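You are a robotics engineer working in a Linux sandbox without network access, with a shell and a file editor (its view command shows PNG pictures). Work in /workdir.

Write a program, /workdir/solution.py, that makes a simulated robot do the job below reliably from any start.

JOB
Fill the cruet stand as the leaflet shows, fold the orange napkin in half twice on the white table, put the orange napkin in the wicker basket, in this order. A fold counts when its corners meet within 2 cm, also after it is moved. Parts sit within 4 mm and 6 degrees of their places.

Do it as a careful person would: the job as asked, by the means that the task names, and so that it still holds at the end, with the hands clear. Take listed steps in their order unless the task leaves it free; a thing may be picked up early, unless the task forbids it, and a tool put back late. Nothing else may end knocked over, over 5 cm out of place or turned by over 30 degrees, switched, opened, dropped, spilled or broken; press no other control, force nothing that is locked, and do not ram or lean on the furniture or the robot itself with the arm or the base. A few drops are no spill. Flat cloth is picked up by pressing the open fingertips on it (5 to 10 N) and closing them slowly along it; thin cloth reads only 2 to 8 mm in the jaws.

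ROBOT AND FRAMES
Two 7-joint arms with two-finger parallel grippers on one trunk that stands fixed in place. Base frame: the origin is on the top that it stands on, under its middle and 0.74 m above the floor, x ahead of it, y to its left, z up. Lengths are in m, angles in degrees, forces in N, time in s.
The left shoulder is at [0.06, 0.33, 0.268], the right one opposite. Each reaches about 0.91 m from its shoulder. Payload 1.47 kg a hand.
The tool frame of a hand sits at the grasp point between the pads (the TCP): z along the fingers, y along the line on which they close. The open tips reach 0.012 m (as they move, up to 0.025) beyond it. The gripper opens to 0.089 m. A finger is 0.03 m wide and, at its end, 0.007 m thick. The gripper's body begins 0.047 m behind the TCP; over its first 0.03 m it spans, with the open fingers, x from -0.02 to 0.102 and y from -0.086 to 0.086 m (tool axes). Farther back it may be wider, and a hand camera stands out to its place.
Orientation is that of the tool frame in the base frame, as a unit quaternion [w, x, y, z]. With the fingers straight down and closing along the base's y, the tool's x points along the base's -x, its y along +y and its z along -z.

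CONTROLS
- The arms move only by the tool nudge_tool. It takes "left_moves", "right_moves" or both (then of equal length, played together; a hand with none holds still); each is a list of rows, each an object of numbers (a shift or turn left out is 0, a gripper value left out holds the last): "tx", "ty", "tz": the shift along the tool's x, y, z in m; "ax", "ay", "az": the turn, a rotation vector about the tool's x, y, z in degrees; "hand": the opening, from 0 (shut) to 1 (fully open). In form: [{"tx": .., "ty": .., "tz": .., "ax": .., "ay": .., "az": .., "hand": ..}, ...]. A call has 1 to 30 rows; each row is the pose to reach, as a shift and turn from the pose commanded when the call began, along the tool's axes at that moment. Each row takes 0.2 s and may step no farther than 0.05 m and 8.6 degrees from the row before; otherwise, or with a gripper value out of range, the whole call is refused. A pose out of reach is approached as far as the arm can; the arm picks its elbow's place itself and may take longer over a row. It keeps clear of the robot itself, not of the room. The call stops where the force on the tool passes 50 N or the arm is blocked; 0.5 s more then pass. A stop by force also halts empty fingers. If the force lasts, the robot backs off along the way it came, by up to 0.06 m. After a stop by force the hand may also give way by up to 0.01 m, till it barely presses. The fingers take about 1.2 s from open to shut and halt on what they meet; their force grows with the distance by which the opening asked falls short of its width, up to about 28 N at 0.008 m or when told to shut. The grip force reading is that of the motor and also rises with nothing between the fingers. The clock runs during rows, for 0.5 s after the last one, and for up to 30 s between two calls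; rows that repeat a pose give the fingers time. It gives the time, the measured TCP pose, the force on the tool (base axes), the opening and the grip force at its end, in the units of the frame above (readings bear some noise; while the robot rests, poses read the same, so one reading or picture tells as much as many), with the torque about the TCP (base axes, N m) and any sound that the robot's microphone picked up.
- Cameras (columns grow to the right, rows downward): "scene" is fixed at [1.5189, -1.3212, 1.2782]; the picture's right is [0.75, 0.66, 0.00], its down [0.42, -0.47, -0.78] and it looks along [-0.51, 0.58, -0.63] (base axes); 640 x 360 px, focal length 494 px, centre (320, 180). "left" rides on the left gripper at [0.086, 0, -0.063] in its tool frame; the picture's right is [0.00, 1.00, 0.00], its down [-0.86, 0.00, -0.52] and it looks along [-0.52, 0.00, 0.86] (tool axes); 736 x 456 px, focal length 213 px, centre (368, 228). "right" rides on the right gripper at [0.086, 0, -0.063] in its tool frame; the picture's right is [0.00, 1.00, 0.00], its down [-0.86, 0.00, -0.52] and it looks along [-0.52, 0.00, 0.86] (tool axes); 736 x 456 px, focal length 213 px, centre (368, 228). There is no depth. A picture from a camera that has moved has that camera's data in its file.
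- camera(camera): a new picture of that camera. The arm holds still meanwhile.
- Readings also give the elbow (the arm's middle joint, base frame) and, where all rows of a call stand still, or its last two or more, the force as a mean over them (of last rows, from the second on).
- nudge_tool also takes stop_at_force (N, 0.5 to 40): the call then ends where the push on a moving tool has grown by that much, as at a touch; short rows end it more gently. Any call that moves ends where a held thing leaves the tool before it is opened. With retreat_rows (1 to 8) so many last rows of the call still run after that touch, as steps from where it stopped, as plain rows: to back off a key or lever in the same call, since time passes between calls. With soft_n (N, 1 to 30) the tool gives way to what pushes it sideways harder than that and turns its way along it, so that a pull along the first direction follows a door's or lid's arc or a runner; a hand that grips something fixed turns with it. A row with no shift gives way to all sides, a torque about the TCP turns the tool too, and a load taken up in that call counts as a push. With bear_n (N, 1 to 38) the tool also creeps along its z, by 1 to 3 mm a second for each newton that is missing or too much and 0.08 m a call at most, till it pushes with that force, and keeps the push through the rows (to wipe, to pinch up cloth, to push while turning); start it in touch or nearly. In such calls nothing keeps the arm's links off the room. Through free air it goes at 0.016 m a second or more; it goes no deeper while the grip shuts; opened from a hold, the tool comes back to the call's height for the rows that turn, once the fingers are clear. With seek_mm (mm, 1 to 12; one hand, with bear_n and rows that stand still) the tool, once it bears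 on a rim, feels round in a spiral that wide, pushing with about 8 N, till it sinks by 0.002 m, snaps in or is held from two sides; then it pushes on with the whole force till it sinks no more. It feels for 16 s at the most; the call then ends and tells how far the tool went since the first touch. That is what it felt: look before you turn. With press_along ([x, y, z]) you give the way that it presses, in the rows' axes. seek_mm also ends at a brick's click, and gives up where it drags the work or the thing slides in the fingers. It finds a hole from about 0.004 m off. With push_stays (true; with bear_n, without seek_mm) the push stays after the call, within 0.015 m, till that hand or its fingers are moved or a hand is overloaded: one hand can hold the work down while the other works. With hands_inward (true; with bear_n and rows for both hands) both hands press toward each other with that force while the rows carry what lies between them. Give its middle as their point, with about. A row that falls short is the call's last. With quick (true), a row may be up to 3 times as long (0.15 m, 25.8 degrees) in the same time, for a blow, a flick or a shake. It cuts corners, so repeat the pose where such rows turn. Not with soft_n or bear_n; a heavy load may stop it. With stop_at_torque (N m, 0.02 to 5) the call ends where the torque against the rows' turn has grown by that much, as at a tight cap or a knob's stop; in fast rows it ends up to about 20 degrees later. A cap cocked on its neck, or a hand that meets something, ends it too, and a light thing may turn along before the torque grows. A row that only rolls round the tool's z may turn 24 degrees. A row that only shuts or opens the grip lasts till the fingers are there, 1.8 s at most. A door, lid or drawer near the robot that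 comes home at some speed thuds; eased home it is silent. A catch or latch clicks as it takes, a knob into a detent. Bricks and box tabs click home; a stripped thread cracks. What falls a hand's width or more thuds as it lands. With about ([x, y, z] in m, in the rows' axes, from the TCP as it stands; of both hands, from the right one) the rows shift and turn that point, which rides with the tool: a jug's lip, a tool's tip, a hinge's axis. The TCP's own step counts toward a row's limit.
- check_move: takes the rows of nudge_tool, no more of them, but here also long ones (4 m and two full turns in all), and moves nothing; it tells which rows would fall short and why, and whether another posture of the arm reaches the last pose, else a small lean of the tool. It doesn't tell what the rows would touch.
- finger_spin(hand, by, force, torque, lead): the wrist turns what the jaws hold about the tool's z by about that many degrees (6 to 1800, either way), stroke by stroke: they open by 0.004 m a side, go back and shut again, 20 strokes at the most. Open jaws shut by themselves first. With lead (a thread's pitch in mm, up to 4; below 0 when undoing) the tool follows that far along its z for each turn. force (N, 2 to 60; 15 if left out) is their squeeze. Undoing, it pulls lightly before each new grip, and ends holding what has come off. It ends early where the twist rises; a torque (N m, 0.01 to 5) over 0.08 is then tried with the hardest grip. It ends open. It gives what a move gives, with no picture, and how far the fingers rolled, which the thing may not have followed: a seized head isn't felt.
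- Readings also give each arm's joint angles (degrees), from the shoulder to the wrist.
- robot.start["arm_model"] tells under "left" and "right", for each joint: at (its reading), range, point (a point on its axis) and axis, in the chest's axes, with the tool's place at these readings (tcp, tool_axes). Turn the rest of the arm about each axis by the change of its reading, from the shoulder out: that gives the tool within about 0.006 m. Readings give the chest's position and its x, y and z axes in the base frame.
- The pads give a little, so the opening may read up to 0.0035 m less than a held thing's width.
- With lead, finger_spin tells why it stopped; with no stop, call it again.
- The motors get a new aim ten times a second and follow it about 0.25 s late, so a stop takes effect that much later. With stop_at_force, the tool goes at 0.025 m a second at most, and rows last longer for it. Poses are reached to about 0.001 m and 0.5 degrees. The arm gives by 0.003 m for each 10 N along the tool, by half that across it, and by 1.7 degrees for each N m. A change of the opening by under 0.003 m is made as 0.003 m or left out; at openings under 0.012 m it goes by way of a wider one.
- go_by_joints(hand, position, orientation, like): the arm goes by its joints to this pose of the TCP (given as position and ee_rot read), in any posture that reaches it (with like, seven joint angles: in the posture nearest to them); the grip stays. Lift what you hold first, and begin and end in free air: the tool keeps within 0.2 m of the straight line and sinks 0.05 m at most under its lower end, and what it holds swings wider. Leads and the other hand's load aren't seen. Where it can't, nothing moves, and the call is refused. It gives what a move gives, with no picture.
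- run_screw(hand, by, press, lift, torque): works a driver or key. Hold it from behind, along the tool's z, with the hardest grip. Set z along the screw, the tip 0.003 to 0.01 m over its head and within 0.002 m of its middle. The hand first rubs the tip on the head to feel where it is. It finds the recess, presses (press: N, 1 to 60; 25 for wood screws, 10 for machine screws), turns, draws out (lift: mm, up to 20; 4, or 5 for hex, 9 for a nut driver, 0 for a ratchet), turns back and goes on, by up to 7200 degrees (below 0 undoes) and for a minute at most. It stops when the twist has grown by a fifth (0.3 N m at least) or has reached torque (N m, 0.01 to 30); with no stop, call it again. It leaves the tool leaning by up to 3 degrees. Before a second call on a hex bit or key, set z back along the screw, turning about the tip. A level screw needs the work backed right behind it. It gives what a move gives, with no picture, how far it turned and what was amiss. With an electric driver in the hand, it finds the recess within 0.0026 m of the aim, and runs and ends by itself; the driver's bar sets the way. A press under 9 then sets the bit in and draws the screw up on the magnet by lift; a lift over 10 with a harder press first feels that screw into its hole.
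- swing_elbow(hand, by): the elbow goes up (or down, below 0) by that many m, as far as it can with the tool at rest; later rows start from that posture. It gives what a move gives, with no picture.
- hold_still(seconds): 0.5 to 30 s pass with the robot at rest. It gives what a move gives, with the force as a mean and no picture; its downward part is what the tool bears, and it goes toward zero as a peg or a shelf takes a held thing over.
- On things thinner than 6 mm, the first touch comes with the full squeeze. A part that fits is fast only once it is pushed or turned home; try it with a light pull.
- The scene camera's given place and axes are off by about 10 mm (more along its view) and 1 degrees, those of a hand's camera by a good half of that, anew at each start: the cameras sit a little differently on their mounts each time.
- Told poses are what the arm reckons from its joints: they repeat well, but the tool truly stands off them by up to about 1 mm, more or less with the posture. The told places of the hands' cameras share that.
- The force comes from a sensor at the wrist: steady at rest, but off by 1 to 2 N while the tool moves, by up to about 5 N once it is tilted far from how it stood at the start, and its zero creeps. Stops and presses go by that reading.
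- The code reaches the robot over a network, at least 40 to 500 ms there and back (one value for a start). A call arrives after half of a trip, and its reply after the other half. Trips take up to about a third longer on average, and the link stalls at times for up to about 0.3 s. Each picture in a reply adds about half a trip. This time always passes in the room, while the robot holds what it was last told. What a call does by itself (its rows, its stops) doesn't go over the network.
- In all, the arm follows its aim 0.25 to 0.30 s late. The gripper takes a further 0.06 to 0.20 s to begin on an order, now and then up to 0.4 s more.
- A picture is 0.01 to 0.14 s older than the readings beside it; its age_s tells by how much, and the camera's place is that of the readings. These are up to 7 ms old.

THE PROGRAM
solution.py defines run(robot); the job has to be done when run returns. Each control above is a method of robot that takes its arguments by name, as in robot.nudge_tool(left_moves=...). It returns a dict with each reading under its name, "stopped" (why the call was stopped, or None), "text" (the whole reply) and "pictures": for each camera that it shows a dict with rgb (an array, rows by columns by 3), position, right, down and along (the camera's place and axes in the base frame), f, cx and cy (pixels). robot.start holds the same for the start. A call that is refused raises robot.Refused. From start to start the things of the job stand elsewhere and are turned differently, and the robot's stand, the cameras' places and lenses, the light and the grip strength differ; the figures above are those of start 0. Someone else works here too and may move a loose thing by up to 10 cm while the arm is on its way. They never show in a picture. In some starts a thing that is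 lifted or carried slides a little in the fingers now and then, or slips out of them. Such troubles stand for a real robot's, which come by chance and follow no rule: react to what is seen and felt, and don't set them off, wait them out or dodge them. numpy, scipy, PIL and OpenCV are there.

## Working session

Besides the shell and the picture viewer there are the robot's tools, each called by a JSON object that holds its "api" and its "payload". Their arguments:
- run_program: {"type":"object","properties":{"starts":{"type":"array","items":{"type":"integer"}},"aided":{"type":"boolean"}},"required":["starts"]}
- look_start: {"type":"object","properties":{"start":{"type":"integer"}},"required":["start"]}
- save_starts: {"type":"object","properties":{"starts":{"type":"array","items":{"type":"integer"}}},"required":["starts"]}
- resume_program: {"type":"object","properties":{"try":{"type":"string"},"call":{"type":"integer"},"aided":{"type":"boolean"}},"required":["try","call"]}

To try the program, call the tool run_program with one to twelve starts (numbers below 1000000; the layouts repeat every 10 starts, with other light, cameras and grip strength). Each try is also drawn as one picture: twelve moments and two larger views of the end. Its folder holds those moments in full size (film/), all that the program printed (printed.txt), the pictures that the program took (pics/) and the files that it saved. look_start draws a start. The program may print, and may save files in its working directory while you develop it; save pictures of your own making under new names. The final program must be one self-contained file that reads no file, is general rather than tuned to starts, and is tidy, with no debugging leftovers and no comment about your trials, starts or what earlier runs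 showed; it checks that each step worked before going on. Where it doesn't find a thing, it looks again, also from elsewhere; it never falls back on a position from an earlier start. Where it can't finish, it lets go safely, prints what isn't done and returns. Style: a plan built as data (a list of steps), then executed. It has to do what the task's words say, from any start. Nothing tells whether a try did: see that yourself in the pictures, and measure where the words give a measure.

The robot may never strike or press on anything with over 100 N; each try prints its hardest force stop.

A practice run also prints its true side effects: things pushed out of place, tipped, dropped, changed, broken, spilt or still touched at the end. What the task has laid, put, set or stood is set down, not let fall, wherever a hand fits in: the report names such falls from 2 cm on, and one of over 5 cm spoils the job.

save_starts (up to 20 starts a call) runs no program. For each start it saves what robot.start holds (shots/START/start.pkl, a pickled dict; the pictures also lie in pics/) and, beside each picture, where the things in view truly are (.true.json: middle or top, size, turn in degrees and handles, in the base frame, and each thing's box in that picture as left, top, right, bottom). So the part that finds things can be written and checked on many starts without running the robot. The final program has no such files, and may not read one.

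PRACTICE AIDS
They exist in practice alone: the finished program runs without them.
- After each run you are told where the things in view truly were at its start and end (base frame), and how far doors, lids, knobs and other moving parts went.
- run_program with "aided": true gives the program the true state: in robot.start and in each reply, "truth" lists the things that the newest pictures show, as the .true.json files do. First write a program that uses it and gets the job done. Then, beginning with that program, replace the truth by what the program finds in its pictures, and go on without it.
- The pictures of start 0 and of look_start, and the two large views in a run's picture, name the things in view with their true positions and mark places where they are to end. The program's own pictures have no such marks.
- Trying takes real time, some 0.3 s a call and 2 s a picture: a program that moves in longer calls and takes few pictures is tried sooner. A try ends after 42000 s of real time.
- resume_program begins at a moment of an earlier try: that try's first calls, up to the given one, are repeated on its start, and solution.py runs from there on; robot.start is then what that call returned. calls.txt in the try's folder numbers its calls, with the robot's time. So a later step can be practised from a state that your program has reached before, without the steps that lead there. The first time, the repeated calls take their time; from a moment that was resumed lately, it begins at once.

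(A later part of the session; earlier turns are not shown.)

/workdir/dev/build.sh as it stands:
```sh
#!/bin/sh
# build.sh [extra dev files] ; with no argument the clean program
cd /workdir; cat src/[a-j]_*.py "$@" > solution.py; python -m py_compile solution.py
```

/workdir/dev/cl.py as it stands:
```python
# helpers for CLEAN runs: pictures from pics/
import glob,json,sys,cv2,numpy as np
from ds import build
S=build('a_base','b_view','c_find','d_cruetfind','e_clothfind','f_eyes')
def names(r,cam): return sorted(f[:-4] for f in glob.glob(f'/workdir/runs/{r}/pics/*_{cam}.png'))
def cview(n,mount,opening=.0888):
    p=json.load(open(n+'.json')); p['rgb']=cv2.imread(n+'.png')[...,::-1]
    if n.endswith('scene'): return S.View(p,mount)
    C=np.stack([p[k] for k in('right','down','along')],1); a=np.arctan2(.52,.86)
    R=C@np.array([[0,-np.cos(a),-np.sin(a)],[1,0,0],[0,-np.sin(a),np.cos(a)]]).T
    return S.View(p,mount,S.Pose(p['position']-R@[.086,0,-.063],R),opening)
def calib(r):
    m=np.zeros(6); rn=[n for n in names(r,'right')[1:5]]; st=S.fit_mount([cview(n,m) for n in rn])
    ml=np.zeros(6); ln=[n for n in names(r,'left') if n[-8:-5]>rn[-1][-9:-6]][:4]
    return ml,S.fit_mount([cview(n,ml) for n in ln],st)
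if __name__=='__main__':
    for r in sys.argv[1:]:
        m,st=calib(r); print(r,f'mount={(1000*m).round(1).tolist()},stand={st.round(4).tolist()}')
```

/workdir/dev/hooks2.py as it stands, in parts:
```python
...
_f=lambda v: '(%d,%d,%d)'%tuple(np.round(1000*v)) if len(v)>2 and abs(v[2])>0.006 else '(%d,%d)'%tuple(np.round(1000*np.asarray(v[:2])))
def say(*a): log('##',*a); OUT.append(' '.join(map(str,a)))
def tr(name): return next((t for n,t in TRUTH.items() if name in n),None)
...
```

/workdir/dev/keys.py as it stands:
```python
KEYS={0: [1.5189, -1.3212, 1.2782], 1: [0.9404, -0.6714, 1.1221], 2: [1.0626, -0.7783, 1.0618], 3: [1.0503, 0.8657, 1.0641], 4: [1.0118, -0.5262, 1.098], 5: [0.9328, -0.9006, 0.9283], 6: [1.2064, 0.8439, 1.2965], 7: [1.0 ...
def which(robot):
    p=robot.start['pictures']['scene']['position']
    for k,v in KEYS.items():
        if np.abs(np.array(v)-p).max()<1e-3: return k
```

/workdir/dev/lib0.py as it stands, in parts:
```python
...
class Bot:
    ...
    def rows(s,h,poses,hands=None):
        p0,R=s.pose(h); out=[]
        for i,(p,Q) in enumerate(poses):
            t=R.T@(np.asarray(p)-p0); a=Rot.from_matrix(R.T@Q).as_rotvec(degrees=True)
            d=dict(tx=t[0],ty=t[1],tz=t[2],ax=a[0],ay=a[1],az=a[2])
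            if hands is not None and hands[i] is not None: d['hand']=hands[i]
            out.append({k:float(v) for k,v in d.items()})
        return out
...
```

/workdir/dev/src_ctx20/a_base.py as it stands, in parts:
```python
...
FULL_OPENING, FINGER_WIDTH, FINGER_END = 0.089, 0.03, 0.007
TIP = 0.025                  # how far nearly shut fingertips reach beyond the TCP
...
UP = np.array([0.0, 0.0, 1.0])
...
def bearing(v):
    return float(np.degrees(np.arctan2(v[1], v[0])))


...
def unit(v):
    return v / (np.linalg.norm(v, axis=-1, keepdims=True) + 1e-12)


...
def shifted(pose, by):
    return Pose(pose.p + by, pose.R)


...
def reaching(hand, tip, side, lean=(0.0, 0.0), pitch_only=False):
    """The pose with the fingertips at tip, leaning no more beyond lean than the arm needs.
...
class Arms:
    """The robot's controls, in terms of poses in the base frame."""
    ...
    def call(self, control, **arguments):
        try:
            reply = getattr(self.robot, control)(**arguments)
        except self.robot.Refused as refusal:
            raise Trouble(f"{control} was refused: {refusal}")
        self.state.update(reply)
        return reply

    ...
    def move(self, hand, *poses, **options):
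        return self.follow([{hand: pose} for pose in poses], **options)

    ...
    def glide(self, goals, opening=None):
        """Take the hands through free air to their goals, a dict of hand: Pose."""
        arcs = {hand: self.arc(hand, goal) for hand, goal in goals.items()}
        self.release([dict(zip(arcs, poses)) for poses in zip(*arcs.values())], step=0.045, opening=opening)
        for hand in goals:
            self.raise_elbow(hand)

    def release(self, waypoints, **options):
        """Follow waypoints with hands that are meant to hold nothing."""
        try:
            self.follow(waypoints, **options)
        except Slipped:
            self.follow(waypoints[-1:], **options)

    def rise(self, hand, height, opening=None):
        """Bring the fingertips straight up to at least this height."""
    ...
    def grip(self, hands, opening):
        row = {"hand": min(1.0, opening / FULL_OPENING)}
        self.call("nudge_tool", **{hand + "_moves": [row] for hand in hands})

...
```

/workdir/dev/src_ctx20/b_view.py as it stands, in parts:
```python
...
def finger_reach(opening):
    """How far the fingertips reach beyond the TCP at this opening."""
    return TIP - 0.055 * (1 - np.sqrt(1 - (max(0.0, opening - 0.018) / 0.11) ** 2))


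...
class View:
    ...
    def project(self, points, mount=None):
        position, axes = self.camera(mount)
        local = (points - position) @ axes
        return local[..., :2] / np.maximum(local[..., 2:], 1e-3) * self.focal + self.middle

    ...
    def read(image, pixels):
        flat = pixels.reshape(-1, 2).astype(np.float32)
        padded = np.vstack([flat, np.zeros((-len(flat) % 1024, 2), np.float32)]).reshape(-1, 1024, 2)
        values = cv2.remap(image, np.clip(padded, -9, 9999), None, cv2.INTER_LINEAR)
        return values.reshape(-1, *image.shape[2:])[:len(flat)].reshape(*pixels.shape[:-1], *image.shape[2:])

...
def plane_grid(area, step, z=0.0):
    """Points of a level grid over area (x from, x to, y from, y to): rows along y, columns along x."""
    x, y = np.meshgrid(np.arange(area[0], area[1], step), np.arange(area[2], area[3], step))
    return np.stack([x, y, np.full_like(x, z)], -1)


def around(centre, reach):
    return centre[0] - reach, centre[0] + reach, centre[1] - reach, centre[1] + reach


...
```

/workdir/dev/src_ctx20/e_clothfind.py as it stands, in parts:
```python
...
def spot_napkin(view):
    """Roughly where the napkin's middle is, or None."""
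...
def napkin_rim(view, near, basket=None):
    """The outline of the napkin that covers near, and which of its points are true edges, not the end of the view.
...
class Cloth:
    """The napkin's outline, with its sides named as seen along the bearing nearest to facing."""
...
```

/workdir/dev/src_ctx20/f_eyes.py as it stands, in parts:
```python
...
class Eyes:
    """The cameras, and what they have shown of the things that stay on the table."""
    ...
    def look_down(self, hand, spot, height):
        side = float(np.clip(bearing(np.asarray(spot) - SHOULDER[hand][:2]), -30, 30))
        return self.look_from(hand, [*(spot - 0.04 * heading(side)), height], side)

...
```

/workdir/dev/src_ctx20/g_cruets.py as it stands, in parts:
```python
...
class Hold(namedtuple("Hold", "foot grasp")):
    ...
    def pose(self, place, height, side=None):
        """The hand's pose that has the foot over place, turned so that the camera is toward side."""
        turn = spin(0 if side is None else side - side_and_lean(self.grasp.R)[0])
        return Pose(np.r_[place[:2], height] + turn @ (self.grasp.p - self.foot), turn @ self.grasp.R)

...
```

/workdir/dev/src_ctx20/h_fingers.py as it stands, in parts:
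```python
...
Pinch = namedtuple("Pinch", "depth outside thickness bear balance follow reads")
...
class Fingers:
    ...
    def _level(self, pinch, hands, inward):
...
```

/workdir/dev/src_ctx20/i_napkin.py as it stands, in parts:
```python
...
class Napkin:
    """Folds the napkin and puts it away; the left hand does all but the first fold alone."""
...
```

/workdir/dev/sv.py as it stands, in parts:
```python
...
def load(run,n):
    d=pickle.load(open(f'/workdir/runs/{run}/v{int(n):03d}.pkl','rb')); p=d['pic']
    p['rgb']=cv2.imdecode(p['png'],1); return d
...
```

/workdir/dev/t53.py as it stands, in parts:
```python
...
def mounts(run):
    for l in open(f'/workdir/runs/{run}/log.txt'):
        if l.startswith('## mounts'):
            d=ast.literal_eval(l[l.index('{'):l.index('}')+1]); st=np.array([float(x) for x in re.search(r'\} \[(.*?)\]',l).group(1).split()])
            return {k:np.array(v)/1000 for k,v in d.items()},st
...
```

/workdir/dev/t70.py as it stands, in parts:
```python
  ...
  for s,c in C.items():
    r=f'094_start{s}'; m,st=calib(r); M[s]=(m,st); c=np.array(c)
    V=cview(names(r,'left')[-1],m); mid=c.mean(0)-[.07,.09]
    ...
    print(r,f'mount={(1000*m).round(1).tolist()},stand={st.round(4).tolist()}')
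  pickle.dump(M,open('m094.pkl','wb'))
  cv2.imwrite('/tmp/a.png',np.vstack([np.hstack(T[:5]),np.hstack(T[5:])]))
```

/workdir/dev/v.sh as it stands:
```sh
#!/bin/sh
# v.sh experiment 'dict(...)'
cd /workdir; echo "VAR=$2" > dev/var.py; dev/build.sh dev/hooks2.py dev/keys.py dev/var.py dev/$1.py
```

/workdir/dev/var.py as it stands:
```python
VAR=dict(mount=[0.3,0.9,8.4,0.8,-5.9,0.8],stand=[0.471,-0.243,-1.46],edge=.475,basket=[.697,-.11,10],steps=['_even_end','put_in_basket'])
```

View /tmp/a.png

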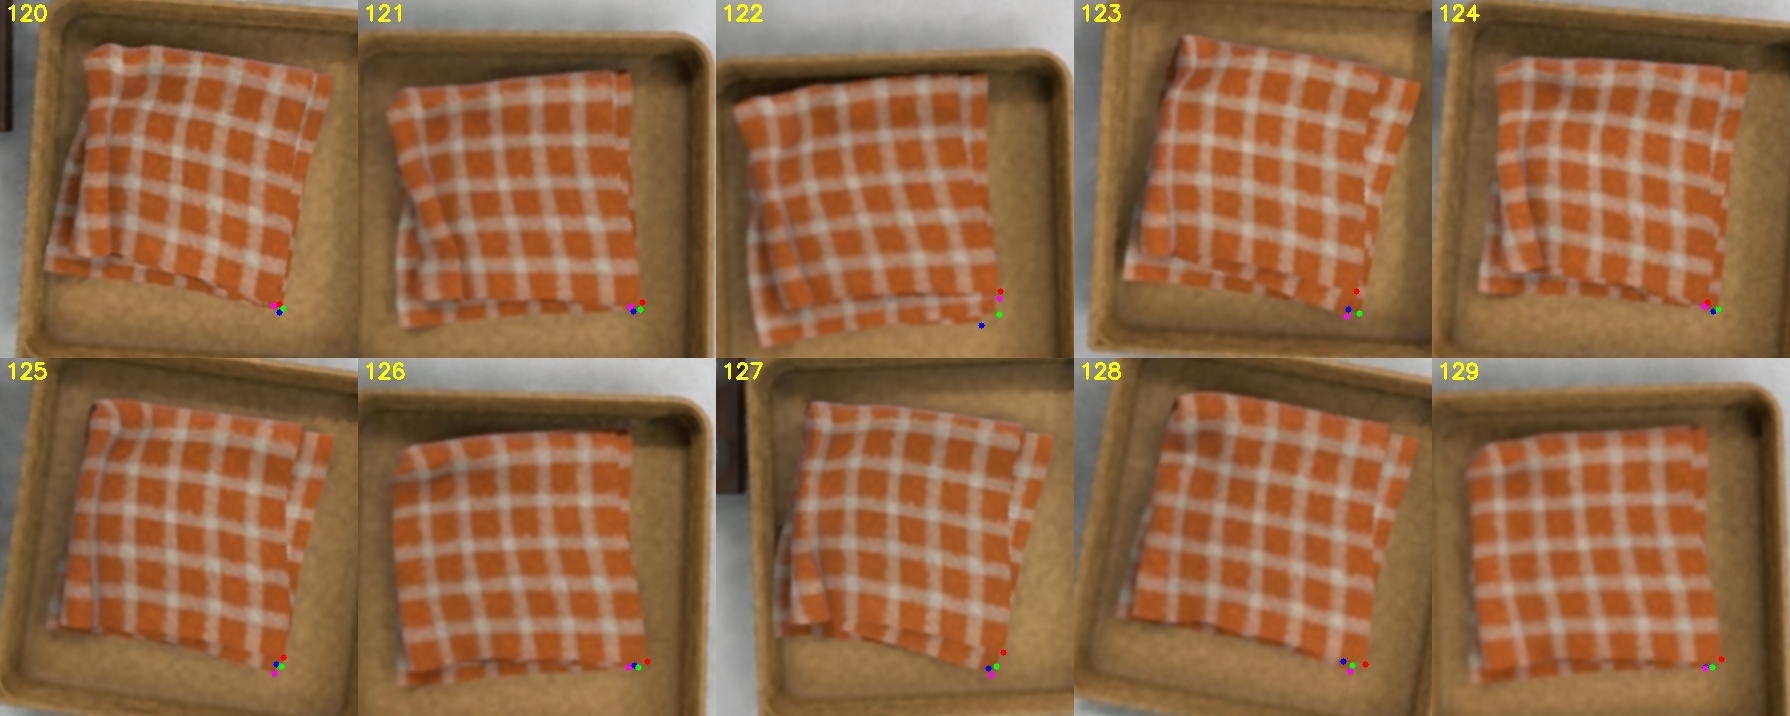

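```bash
cd /workdir/dev && grep -n "def square" -A26 e22.py | cut -c1-230 | head -50; sed -n '/^class Arms/,$p' ../src/a_base.py | grep -n "def \|\"\"\"" | cut -c1-170; grep -n "def reaching" -A22 ../src/a_base.py; grep -n "def look_down" -A16 ../src/f_eyes.py
cat > t71.py <<'E'
from cl import *
import pickle
M=pickle.load(open('m094.pkl','rb')); T=[]
for s,(m,st) in M.items():
    r=f'094_start{s}'; N=names(r,'left'); row=[]
    for n in N[::-1]:
        V=cview(n,m); p=S.spot_napkin(V)
        if p is None or V.told[0][2]>.262 or V.told[0][2]<.2 or p[0]>.52: continue
        break
    g=S.plane_grid(S.around(p,.11),.0007,.004)
    im=np.clip(V.read(V.tone,V.project(g))*200,0,255).astype(np.uint8)[...,::-1].copy()
    cv2.putText(im,f'{s} {n[-8:-5]}',(5,20),0,.7,(0,0,255),2); T.append(im[:314,:314])
cv2.imwrite('/tmp/a.png',np.vstack([np.hstack(T[:5]),np.hstack(T[5:])]))
E
python t71.py
```

```text
97:    def square(name,hem,D,side,depth,bear,end,floor=0.0):
98-        h='left'; U=heading(D); op=depth+0.005; m=hem+U*(depth-op/2); t=0.003
99-        at=lambda z: {h:reach(h,np.r_[m,z+floor],side,-U*np.degrees(np.arctan(t/(op+0.007))),True)}
100-        tag(name+':go'); go({h:reach(h,np.r_[m,0.12],side)},op)
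101-        T,it=press(at,op,t,bear,U); pic(name+':pressed',h); t=min(T[h],0.004)
102-        P=A.pose(h); o0=A.opening(h); s=np.sign(P.R[:2,1]@U); finger=lambda o: np.array([0,-s*o/2,ext(o)]); rows=[]; tilt=lambda o: np.degrees(np.arctan(t/(o+0.007)))
103-        for o in np.linspace(o0,end,7)[1:]:
104-            a=-s*(tilt(o)-tilt(o0)); d=finger(o0)-Rotation.from_euler('x',a,degrees=True).as_matrix()@finger(o)
105-            rows.append(dict(tx=d[0],ty=d[1],tz=d[2],ax=a,hand=o/0.089))
106-        A.call('nudge_tool',left_moves=rows+[rows[-1]]*2,bear_n=bear); pic(name+':stroked',h); o1=A.opening(h)
107-        A.call('nudge_tool',left_moves=[dict(ty=-s*k*0.0015,tz=-0.001*k,hand=(end+0.003*k)/0.089) for k in (1,2,3,3,3)])
108-        free({h:shifted(A.pose(h),UP*0.03)},{h:reach(h,np.r_[m,0.15],side)},step=0.015); print(name,'it',it,'t',round(1000*T[h],1),'o',o1); n=pic(name+':done',h); tell('SQUARED',n); return n
109-    def spread(hs,U,wide):
110-        M={}
111-        for h in hs:
112-            R=A.pose(h).R; rows=[]
113-            for o in np.linspace(0.004,wide,6)[1:]:
114-                d=R.T@np.r_[U*o/2,abs(R[2,1])*o/2]; rows.append(dict(tx=d[0],ty=d[1],tz=d[2],hand=max(o,0.014)/0.089))
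115-            M[h+'_moves']=rows+[rows[-1]]*2
116-        A.call('nudge_tool',**M)
117-    def fold(name,got,ends,U,sd,short,sweep,slack=0):
118-        W=np.array([-U[1],U[0]]); at=lambda P,s,z,t=False: {h:reach(h,np.r_[p+U*s-W*SIGN[h]*slack,z],sd,(0,0),t) for h,p in P.items()}
119-        A.follow([at(got,0,0.04)],step=0.008); A.follow([at(got,0.015,0.08),at(got,0.06,0.14)],step=0.02)
120-        A.follow([at(ends,-s,s-0.033) for s in (0.16,0.12,0.085)],step=0.02)
121-        A.follow([at(ends,-0.06,0.03),{h:shifted(p,np.r_[-U*(short+0.02),0]) for h,p in at(ends,0.02,0.008 if name=='f2' else 0.006).items()}],step=0.01); n=pic(name+':down',*got)
122-        spread(list(got),U,0.03); P={h:A.pose(h) for h in got}
123-        free(*[{h:shifted(p,np.r_[U*sweep,z]) for h,p in P.items()} for z in (0,0.03)],step=0.008); free(at(ends,-0.08,0.17),step=0.03)
2:    """The robot's controls, in terms of poses in the base frame."""
4:    def __init__(self, robot):
8:    def call(self, control, **arguments):
16:    def pose(self, hand):
21:    def opening(self, hand):
24:    def settle(self, hand, **options):
25:        """Stand still for a moment; returns the force and the torque on the tool."""
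29:    def wrench(self, hand):
32:    def _row(self, hand, goal, opening):
41:    def follow(self, waypoints, step=0.04, opening=None, **options):
42:        """Lead the hands together through waypoints, each a dict of hand: Pose.
45:        """
67:    def move(self, hand, *poses, **options):
70:    def arc(self, hand, goal, count=8):
71:        """Poses from here to goal that turn the hand the way round that its wrist joint allows."""
81:    def glide(self, goals, opening=None):
82:        """Take the hands through free air to their goals, a dict of hand: Pose."""
88:    def release(self, waypoints, **options):
89:        """Follow waypoints with hands that are meant to hold nothing."""
95:    def rise(self, hand, height, opening=None):
96:        """Bring the fingertips straight up to at least this height."""
106:    def grip(self, hands, opening):
110:    def raise_elbow(self, hand):
111:        """Swing the elbow back up if it has wandered to one side."""
114:def reaching(hand, tip, side, lean=(0.0, 0.0), pitch_only=False):
115-    """The pose with the fingertips at tip, leaning no more beyond lean than the arm needs.
116-
117-    With pitch_only the line between the fingertips keeps its slope.
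118-    """
119-    tip = np.asarray(tip, float)
120-    home = (SHOULDER[hand] - tip)[:2]
121-    far = np.linalg.norm(home) > 0.45
122-    way = unit(home) * (1 if far else -1)
123-    if pitch_only:
124-        way = heading(side) * np.sign(heading(side) @ way if far else heading(side)[1] * SHOULDER[hand][1])
125-    for over, more in itertools.product((OVER_LEAFLET, JUST_OVER_LEAFLET), range(0, 46, 2)):
126-        pose = at_tip(tip, attitude(side, lean + way * more))
127-        room = np.linalg.norm((pose.p - WRIST_BACK * pose.R[:, 2] - SHOULDER[hand])[:2])
128-        if within_reach(hand, pose, over) and room > (0.245 if tip[2] < 0.2 else 0.2):
129-            return shifted(pose, UP * FINGER_WIDTH / 2 * abs(pose.R[2, 0]))
130-    raise Trouble(f"the {hand} hand cannot reach {tip.round(2)}")
131-
132-
133-def between(a, b, count):
134-    turn = Rotation.from_matrix(a.R.T @ b.R).as_rotvec()
135-    return [Pose(a.p + (b.p - a.p) * k / count,
136-                 a.R @ Rotation.from_rotvec(turn * k / count).as_matrix())
33:    def look_down(self, hand, spot, height):
34-        side = float(np.clip(bearing(np.asarray(spot) - SHOULDER[hand][:2]), -30, 30))
35-        return self.look_from(hand, [*(spot - 0.04 * heading(side)), height], side)
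36-
37-    def search(self, hand, finder, name):
38-        """Look from one place after another until finder finds its thing."""
39-        views = itertools.chain(map(self.look, (hand, "scene")),
40-                                (self.look_down(hand, np.array(spot), 0.31) for spot in LOOKOUTS[hand]))
41-        for view in views:
42-            found = finder(view)
43-            if found is not None:
44-                return found
45-        raise Trouble(f"the {name} is nowhere to be seen")
46-
47-    def calibrate(self):
48-        """Find the stand, and from views of its rings the true mounts of the hands' cameras."""
49-        arms = self.arms
```

View /tmp/a.png

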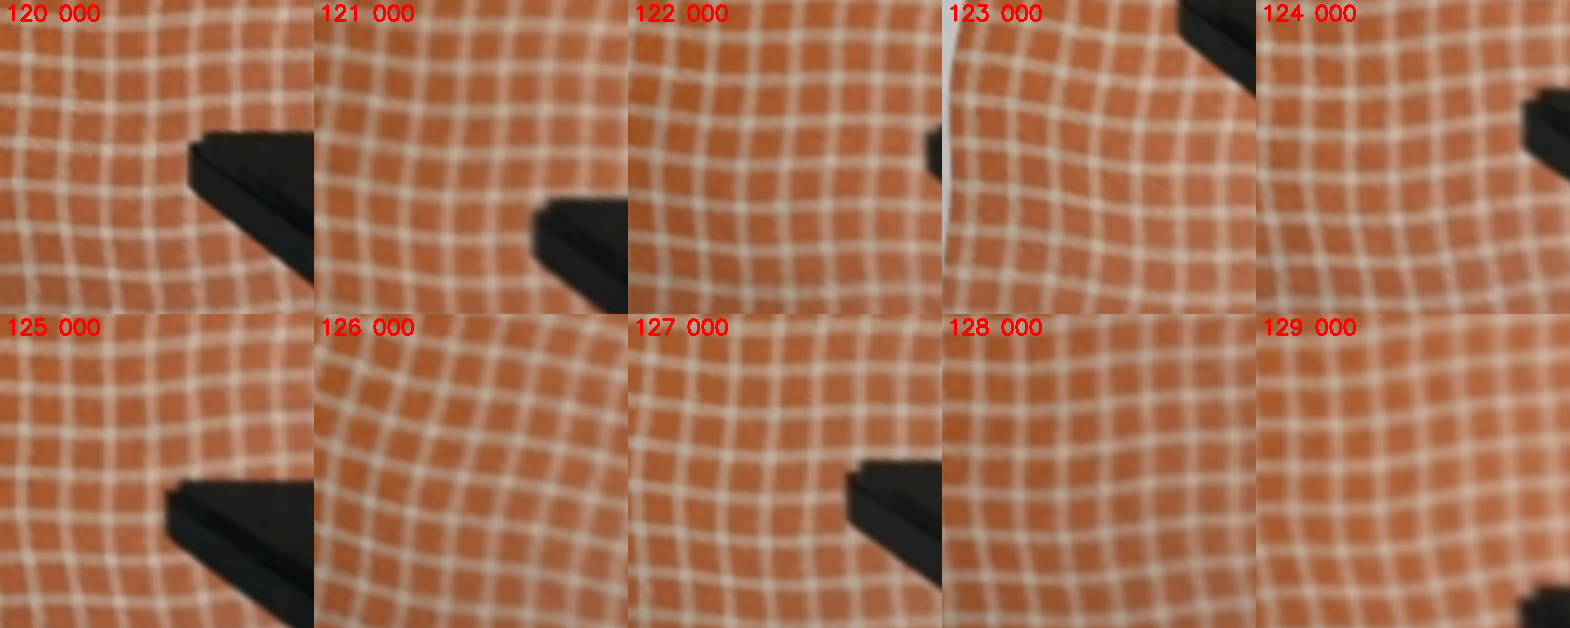

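```bash
cd /workdir/dev && cat > t71.py <<'E'
from cl import *
import pickle
M=pickle.load(open('m094.pkl','rb')); T=[]
for s,(m,st) in M.items():
    r=f'094_start{s}'; N=names(r,'left')[-12:]; row=[]
    for n in N[::-1]:
        z=json.load(open(n+'.json'))['position']
        if not .22<z[2]<.275: continue
        V=cview(n,m); p=S.spot_napkin(V)
        if p is not None and p[0]<.54: break
    g=S.plane_grid(S.around(p,.11),.0007,.004)
    im=np.clip(V.read(V.tone,V.project(g))*200,0,255).astype(np.uint8)[...,::-1].copy()
    cv2.putText(im,f'{s} {n[-12:-9]} {n[-8:-5]}',(5,20),0,.7,(0,0,255),2); T.append(im[:314,:314])
cv2.imwrite('/tmp/a.png',np.vstack([np.hstack(T[:5]),np.hstack(T[5:])]))
E
python t71.py
cat > e52.py <<'E'

def corners_now():
    n=np.array(tr('orange napkin')['own_corners']); return n
def report(name):
    n=corners_now(); b=n[np.argsort(n[:,2])]
    say(name,*[_f(v[:2]-n[1,:2])+str(round(1000*v[2])) for v in n[[0,3,2]]],'bottom',n[1,:2].round(3),'MAX',int(1000*max(np.linalg.norm(a-b) for a in n for b in n)),'\n')
def run(robot):
    arms=Arms(robot); eyes=Eyes(arms); eyes.mounts['left'][:]=np.array(VAR['mount'])/1000; eyes.table_edge=VAR['edge']; eyes.stand=np.array(VAR['stand'])
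    N=Napkin(arms,eyes); eyes.basket=np.array(VAR['basket']); F=N.fingers; h='left'
    def look(name):
        view=eyes.look_down(h,eyes.basket[:2],0.2); report(name)
        return Cloth(napkin_rim(view,eyes.basket[:2])[0],eyes.basket[2])
    try:
        cloth=look('start')
        for v in VAR['tries']:
            corner=cloth.corner(1,1); along=unit(cloth.corner(-1,1)-corner); inward=np.array([-along[1],along[0]])
            if v.get('far'): along,inward=inward,along
            hem=corner+along*v['at']; side=bearing(inward)+90 if not v.get('far') else bearing(inward)-90
            opening=v['depth']-v['pin']; middle=hem+inward*(v['pin']+opening/2); t=v['t']
            roll=-inward*np.degrees(np.arctan(t/(opening+FINGER_END)))
            at=lambda z: reaching(h,np.r_[middle,z],side,roll,True)
            arms.glide({h:at(0.12)},opening); arms.move(h,at(0.035),step=0.03); arms.grip([h],opening)
            arms.move(h,at(0.016+finger_reach(opening)-TIP),step=0.008)
            if v.get('level'): F._level(Pinch(opening,0,t,v['bear'],v['level'],1,None),[h],inward)
            else: arms.call('nudge_tool',left_moves=[{}]*8,bear_n=v['bear'],push_stays=True)
            eyes.look(h); R=arms.pose(h).R; s=np.sign(R[:2,1]@inward); o0=arms.opening(h); rows=[]
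            for o in np.linspace(o0,o0-v['by'],6)[1:]:
                rows.append(dict(ty=-s*(o0-o)/2,tz=finger_reach(o0)-finger_reach(o),hand=o/FULL_OPENING))
            arms.call('nudge_tool',left_moves=rows+rows[-1:]*3,bear_n=v['bear']); eyes.look(h); report('stroked')
            arms.release([{h:shifted(arms.pose(h),UP*0.03)}],step=0.008); arms.rise(h,0.1)
            cloth=look(str(v))
    except Trouble as e: say(e)
    except Exception: print(traceback.format_exc()[-900:])
    print(*OUT)
E
echo "dict(mount=[-0.5,-0.9,-9.7,-3.5,-6.8,4.4],stand=[0.4842,-0.25,0.4554],edge=.475,basket=[.699,-.117,-2]" > b122
cd /workdir; dev/v.sh e52 "$(cat dev/b122),tries=[dict(at=.04,depth=.065,pin=.002,t=.003,bear=4,by=.016,level=(-.4,.4)),dict(at=.04,depth=.065,pin=-.006,t=.006,bear=3,by=.01)])"
```

```text
Traceback (most recent call last):
  File "/workdir/dev/t71.py", line 11, in <module>
    g=S.plane_grid(S.around(p,.11),.0007,.004)
                            ^
NameError: name 'p' is not defined. Did you mean: 'np'?
```

View /tmp/a.png

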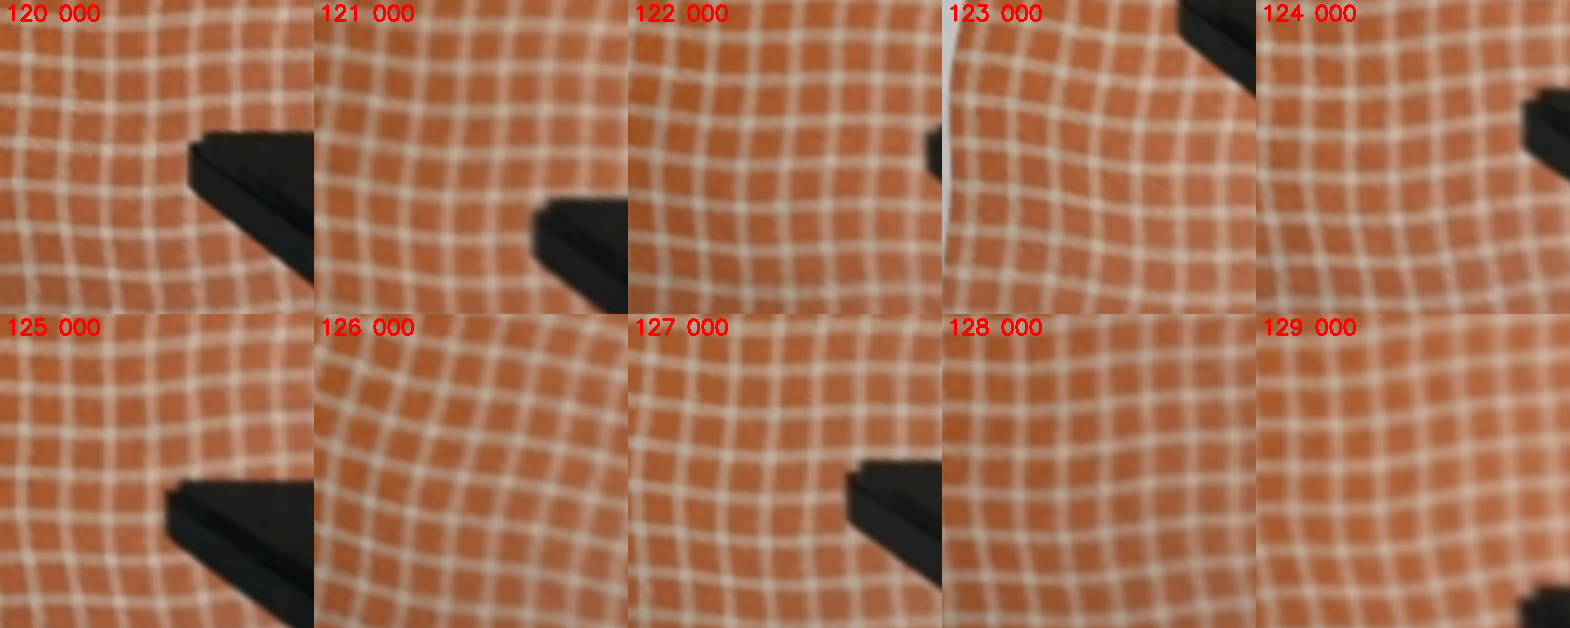

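{"api": "resume_program", "payload": {"try": "094_start122", "call": 295, "aided": true}}

```text
start 122: the program ran to its end; ended at 632 s after 28 calls; force stops 0; side effects: none; picture: runs/095_start122/film.png
truly, at the start (base frame, m): cruet stand middle [0.485, -0.249, 0.082], turned 91.0 degrees; table oil bottle middle [0.639, -0.441, 0.068], turned 93.0 degrees; green sauce bottle middle [0.729, -0.436, 0.068], turned 93.0 degrees; table vinegar bottle middle [0.549, -0.446, 0.068], turned 93.0 degrees; table salt shaker middle [0.608, -0.518, 0.037], turned 93.0 degrees; table pepper shaker middle [0.748, -0.51, 0.037], turned 93.0 degrees; table paprika shaker middle [0.538, -0.521, 0.037], turned 93.0 degrees; toothpick holder middle [0.678, -0.514, 0.037], turned 93.0 degrees; orange napkin middle [0.619, 0.246, 0.0], its own corners [[0.805, 0.078, 0.001], [0.784, 0.421, 0.001], [0.442, 0.407, 0.001], [0.463, 0.064, 0.001]], 100% lying open; white table top [0.39, -0.125, 0.0], turned 90.0 degrees; wicker basket inside top [0.699, -0.117, 0.004], turned 88.0 degrees; cruet leaflet middle [0.239, -0.46, 0.133], turned 93.0 degrees; wicker basket middle [0.699, -0.117, 0.019], turned 88.0 degrees
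truly, at the end (base frame, m): cruet stand middle [0.485, -0.249, 0.082], turned 91.0 degrees; table oil bottle middle [0.462, -0.322, 0.078], turned 103.0 degrees; green sauce bottle middle [0.461, -0.25, 0.078], turned 102.0 degrees; table vinegar bottle middle [0.46, -0.177, 0.078], turned 106.0 degrees; table salt shaker middle [0.527, -0.334, 0.047], turned 112.0 degrees; table pepper shaker middle [0.527, -0.278, 0.047], turned 108.0 degrees; table paprika shaker middle [0.526, -0.221, 0.047], turned 116.0 degrees; toothpick holder middle [0.527, -0.165, 0.047], turned 110.0 degrees; orange napkin middle [0.684, -0.143, 0.009], its own corners [[0.776, -0.078, 0.007], [0.763, -0.061, 0.005], [0.775, -0.068, 0.006], [0.775, -0.08, 0.006]], 26% lying open; white table top [0.39, -0.125, 0.0], turned 90.0 degrees; wicker basket inside top [0.699, -0.118, 0.004], turned 88.0 degrees; wicker basket middle [0.699, -0.118, 0.019], turned 88.0 degrees; brown cruet tray middle [0.641, -0.474, 0.006], turned 93.0 degrees; cruet leaflet middle [0.239, -0.46, 0.133], turned 92.0 degrees
truly, parts that move: burger press plunger slides from 0 (shut) to 85 (open) mm: -0 at the start, -0 to -0 on the way, -0 at the end; salad spinner basket turns from 0 (shut) to 360 (open) degrees: -0 at the start, -0 to -0 on the way, -0 at the end; salad spinner lid turns from 0 (shut) to 105 (open) degrees: -0 at the start, -0 to -0 on the way, -0 at the end; salad spinner crank turns from 0 (shut) to 360 (open) degrees: -0 at the start, -0 to -0 on the way, -0 at the end
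start (13,-24)7 (12,-19)6 (12,-8)6 bottom [ 0.762 -0.059] MAX 27 
 stroked (14,-13)8 (12,-17)7 (12,-7)5 bottom [ 0.763 -0.062] MAX 20 
 {'at': 0.04, 'depth': 0.065, 'pin': 0.002, 't': 0.003, 'bear': 4, 'by': 0.016, 'level': (-0.4, 0.4)} (13,-17)7 (12,-19)6 (12,-8)6 bottom [ 0.763 -0.06 ] MAX 22 
 stroked (13,-17)7 (12,-19)6 (12,-7)6 bottom [ 0.764 -0.062] MAX 22 
 {'at': 0.04, 'depth': 0.065, 'pin': -0.006, 't': 0.006, 'bear': 3, 'by': 0.01} (13,-17)7 (12,-19)6 (12,-7)6 bottom [ 0.763 -0.061] MAX 22
```

```bash
cd /workdir/dev && sed -i 's/if not .22<z\[2\]<.275: continue/if not .2<z[2]<.32: continue/; s/\[-12:\]; row/[-16:]; row/' t71.py && python t71.py; cd /workdir; dev/v.sh e52 "$(cat dev/b122),tries=[dict(at=.05,depth=.08,pin=.002,t=.003,bear=5,by=.028,level=(-.4,.4)),dict(at=.05,depth=.08,pin=.002,t=.003,bear=5,by=.015,level=(-.4,.4))])"
```

```text
(no output)
```

View /tmp/a.png

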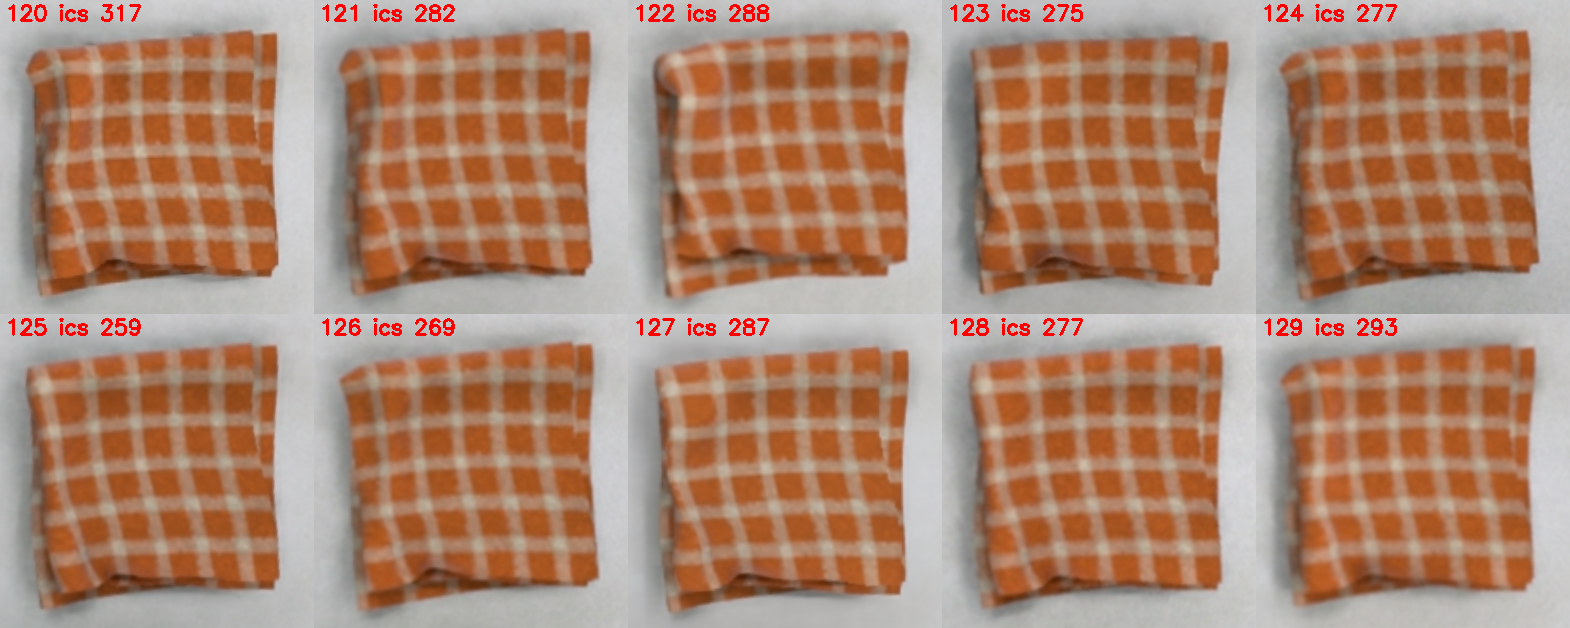

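{"api": "resume_program", "payload": {"try": "094_start122", "call": 295, "aided": true}}

```text
start 122: the program ran to its end; ended at 640 s after 33 calls; force stops 0; side effects: none; picture: runs/096_start122/film.png
truly, at the start (base frame, m): cruet stand middle [0.485, -0.249, 0.082], turned 91.0 degrees; table oil bottle middle [0.639, -0.441, 0.068], turned 93.0 degrees; green sauce bottle middle [0.729, -0.436, 0.068], turned 93.0 degrees; table vinegar bottle middle [0.549, -0.446, 0.068], turned 93.0 degrees; table salt shaker middle [0.608, -0.518, 0.037], turned 93.0 degrees; table pepper shaker middle [0.748, -0.51, 0.037], turned 93.0 degrees; table paprika shaker middle [0.538, -0.521, 0.037], turned 93.0 degrees; toothpick holder middle [0.678, -0.514, 0.037], turned 93.0 degrees; orange napkin middle [0.619, 0.246, 0.0], its own corners [[0.805, 0.078, 0.001], [0.784, 0.421, 0.001], [0.442, 0.407, 0.001], [0.463, 0.064, 0.001]], 100% lying open; white table top [0.39, -0.125, 0.0], turned 90.0 degrees; wicker basket inside top [0.699, -0.117, 0.004], turned 88.0 degrees; cruet leaflet middle [0.239, -0.46, 0.133], turned 93.0 degrees; wicker basket middle [0.699, -0.117, 0.019], turned 88.0 degrees
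truly, at the end (base frame, m): cruet stand middle [0.485, -0.249, 0.082], turned 91.0 degrees; table oil bottle middle [0.462, -0.322, 0.078], turned 103.0 degrees; green sauce bottle middle [0.461, -0.25, 0.078], turned 102.0 degrees; table vinegar bottle middle [0.46, -0.177, 0.078], turned 106.0 degrees; table salt shaker middle [0.527, -0.334, 0.047], turned 112.0 degrees; table pepper shaker middle [0.527, -0.278, 0.047], turned 108.0 degrees; table paprika shaker middle [0.526, -0.221, 0.047], turned 116.0 degrees; toothpick holder middle [0.527, -0.165, 0.047], turned 110.0 degrees; orange napkin middle [0.694, -0.107, 0.009], its own corners [[0.783, -0.039, 0.007], [0.767, -0.021, 0.005], [0.779, -0.025, 0.005], [0.781, -0.038, 0.006]], 27% lying open; white table top [0.39, -0.125, 0.0], turned 90.0 degrees; wicker basket inside top [0.704, -0.119, 0.004], turned 88.0 degrees; wicker basket middle [0.704, -0.119, 0.019], turned 88.0 degrees; brown cruet tray middle [0.641, -0.474, 0.006], turned 93.0 degrees; cruet leaflet middle [0.239, -0.46, 0.133], turned 92.0 degrees
start (13,-24)7 (12,-19)6 (12,-8)6 bottom [ 0.762 -0.059] MAX 27 
 stroked (21,-16)23 (18,-12)17 (13,-1)7 bottom [ 0.76  -0.047] MAX 32 
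 {'at': 0.05, 'depth': 0.08, 'pin': 0.002, 't': 0.003, 'bear': 5, 'by': 0.028, 'level': (-0.4, 0.4)} (16,-19)8 (14,-17)6 (12,-4)5 bottom [ 0.764 -0.037] MAX 25 
 stroked (19,-17)18 (17,-14)15 (13,-1)11 bottom [ 0.765 -0.027] MAX 28 
 {'at': 0.05, 'depth': 0.08, 'pin': 0.002, 't': 0.003, 'bear': 5, 'by': 0.015, 'level': (-0.4, 0.4)} (16,-18)7 (14,-17)6 (12,-4)5 bottom [ 0.767 -0.021] MAX 24
```

```bash
cd /workdir/dev; cat > t72.py <<'E'
from cl import *
import pickle
M=pickle.load(open('m094.pkl','rb')); rows=[]
for s in map(int,sys.argv[1:]):
    m,st=M[s]; r=f'094_start{s}'; last=names(r,'right')[-1][-9:-6]; T=[]
    N=[n for n in names(r,'left') if n[-8:-5]>last][:5]
    for n in N:
        z=json.load(open(n+'.json'))['position']
        V=cview(n,m); p=S.spot_napkin(V)
        if p is None: p=np.array([.44,.2])
        g=S.plane_grid(S.around(p,.2),.0012,.004)
        im=np.clip(V.read(V.tone,V.project(g))*200,0,255).astype(np.uint8)[...,::-1].copy()
        cv2.putText(im,f'{s} {n[-8:-5]} z{z[2]:.2f}',(5,20),0,.6,(0,0,255),2); T.append(im[:333,:333])
    rows.append(np.hstack(T))
cv2.imwrite('/tmp/a.png',np.vstack(rows))
E
python t72.py 122 128 129; for s in 122 128; do tac ../runs/094_start$s/calls.txt | sed -n '34,110p' | tac | awk '{printf "%s%s ", ($4=="camera"?"C":""), $2}'; echo; done
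```

```text
398.7 401.8 403.8 405.7 408.0 410.5 C410.7 413.3 C413.6 417.9 421.8 423.7 C423.9 C424.4 425.6 426.5 428.2 430.1 431.7 433.2 436.6 438.5 440.2 442.4 445.3 447.7 449.9 452.8 454.9 456.2 460.3 461.5 465.5 C465.7 468.6 470.3 471.8 473.3 474.5 475.6 477.3 478.7 481.0 C481.4 484.8 486.5 C486.8 487.9 488.8 490.4 492.4 496.3 498.3 500.0 502.9 505.5 507.6 509.7 512.3 514.4 517.5 C517.8 520.4 C520.7 523.4 C523.6 526.5 528.0 529.6 531.1 533.9 536.6 538.4 539.7 542.1 C542.2 543.7 
314.0 315.8 317.7 318.9 321.1 C321.2 323.6 C323.7 327.6 331.5 333.2 C333.3 C333.5 334.5 335.3 336.7 338.6 340.0 341.4 342.8 346.0 347.9 349.5 351.5 354.4 356.6 358.6 361.4 363.4 364.6 368.4 369.5 373.3 C373.4 376.2 377.6 379.0 380.4 381.6 382.6 384.4 385.9 388.1 C388.1 390.7 392.2 C392.3 393.3 394.1 395.5 397.4 400.6 402.4 404.0 406.1 408.7 410.7 412.7 415.1 416.9 419.2 C419.2 420.4 423.5 C423.6 426.8 C426.9 429.6 431.1 432.5 433.9 435.8 437.6 439.2 440.6 442.9 C442.9 
```

View /tmp/a.png

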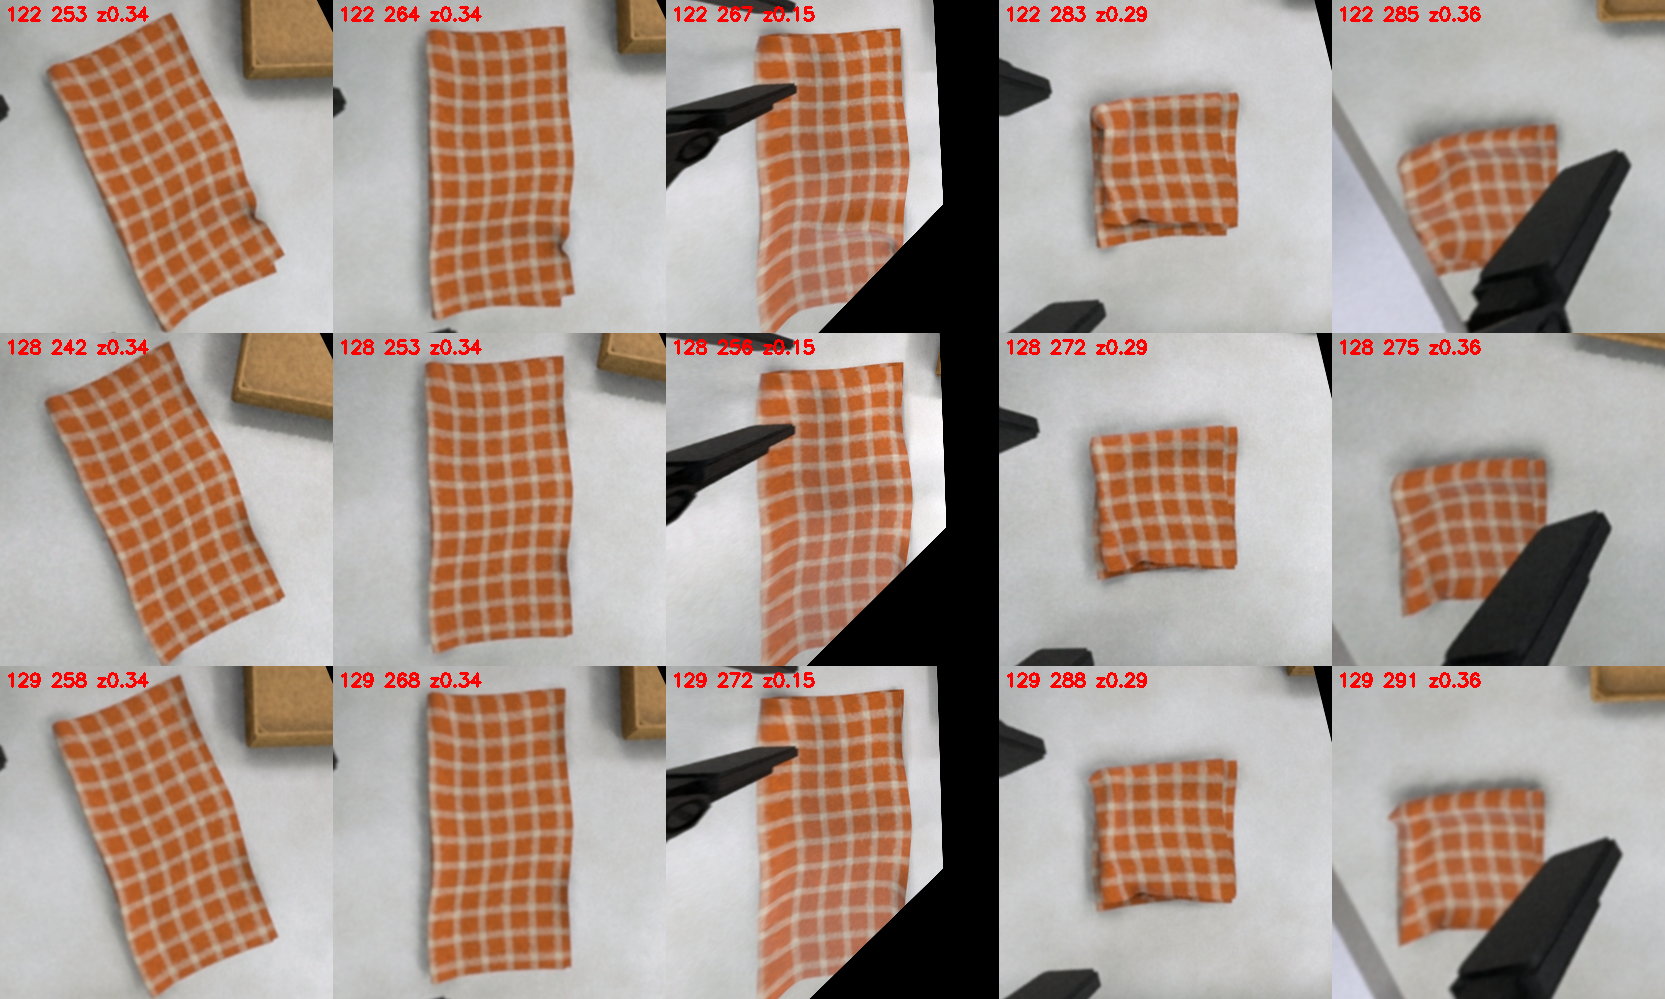

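```bash
cd /workdir && grep -ho "F1 R ([^)]*) L ([^)]*)" runs/08[79]_*/printed.txt runs/09[01]_*/printed.txt | sed 's/F1 //' | tr '\n' ';'; echo; grep -n " 465.7 s\| 481.4 s" runs/094_start122/calls.txt; cd dev; cat > t73.py <<'E'
from cl import *
import pickle,glob,os
M=pickle.load(open('m094.pkl','rb')) 
def notch(c):
    local=c.rim@c.axes; tip=local[local.sum(1).argmax()]
    near=local[np.abs(local-tip).max(1)<.03]; box=near.max(0)
    return np.linalg.norm(near-box,axis=1).min()
for r in sorted(glob.glob('/workdir/runs/09[34]_*')):
    r=os.path.basename(r)
    if r=='093_start113': continue
    m=M[int(r[-3:])][0] if int(r[-3:]) in M else calib(r)[0]
    last=names(r,'right')[-1][-9:-6]; out=[]
    for n in [n for n in names(r,'left') if n[-8:-5]>last][:2]:
        V=cview(n,m); p=S.spot_napkin(V); rim,t=S.napkin_rim(V,p,np.array([2.,2,0])); c=S.Cloth(rim,-10)
        out.append('%.1f %s'%(1000*notch(c),(1000*c.size).round()))
    print(r,*out)
E
python t73.py
```

```text
R (0,6) L (5,-1);R (-2,4) L (9,-3);R (0,5) L (6,-2);R (-2,9,9) L (11,-4);R (2,6) L (8,-1);R (-8,2) L (6,-6);R (-8,2) L (6,-5);R (-9,2) L (3,-3);R (-1,6) L (5,-1);R (-4,3) L (9,-5);R (-4,4) L (8,-3);R (-2,6) L (8,-2);R (-6,0) L (10,-5);R (-8,2,7) L (7,-4);R (-4,4) L (8,-4);R (-5,4) L (7,-3);R (-10,2) L (4,-7);R (-7,0,7) L (10,-6);R (-4,2) L (10,-4);R (-3,4) L (9,-3);R (-6,3) L (4,-3);R (-2,5,9) L (9,-4);R (-2,2) L (13,-5);R (-2,5) L (7,-3);R (-6,3,7) L (8,-4);R (-9,0) L (10,-7);R (-7,3) L (7,-5);R (-4,2) L (10,-4);R (-3,4) L (8,-1);R (-9,3,9) L (6,-4);R (-3,2) L (14,-6);R (-6,3) L (7,-4);R (-5,2) L (11,-6);R (-3,3) L (8,-2);R (-4,5) L (8,-4);R (-5,1) L (10,-6);R (-2,3) L (8,-4);R (-6,3) L (6,-3);R (-2,5) L (7,-3);
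219:219 465.7 s camera
229:229 481.4 s camera
093_start110 4.8 [178. 357.] 5.4 [178. 354.]
093_start111 4.3 [178. 356.] 5.1 [178. 355.]
093_start112 4.9 [177. 356.] 4.2 [176. 356.]
093_start114 5.4 [177. 356.] 5.4 [177. 353.]
093_start115 4.4 [178. 357.] 4.5 [177. 355.]
093_start116 6.9 [178. 356.] 5.3 [177. 356.]
093_start117 5.6 [177. 357.] 5.2 [176. 355.]
093_start118 5.6 [176. 355.] 5.0 [175. 356.]
093_start119 3.3 [179. 357.] 2.2 [177. 356.]
094_start120 3.8 [178. 356.] 3.6 [177. 356.]
094_start121 5.3 [178. 356.] 5.0 [178. 358.]
094_start122 15.7 [177. 353.] 14.8 [177. 351.]
094_start123 4.1 [178. 357.] 4.4 [177. 358.]
094_start124 5.1 [178. 357.] 4.9 [177. 354.]
094_start125 4.9 [177. 357.] 4.4 [176. 355.]
094_start126 3.1 [176. 356.] 2.2 [175. 354.]
094_start127 3.3 [178. 356.] 3.2 [177. 355.]
094_start128 4.4 [178. 357.] 4.1 [177. 356.]
094_start129 3.6 [178. 357.] 3.6 [178. 355.]
```

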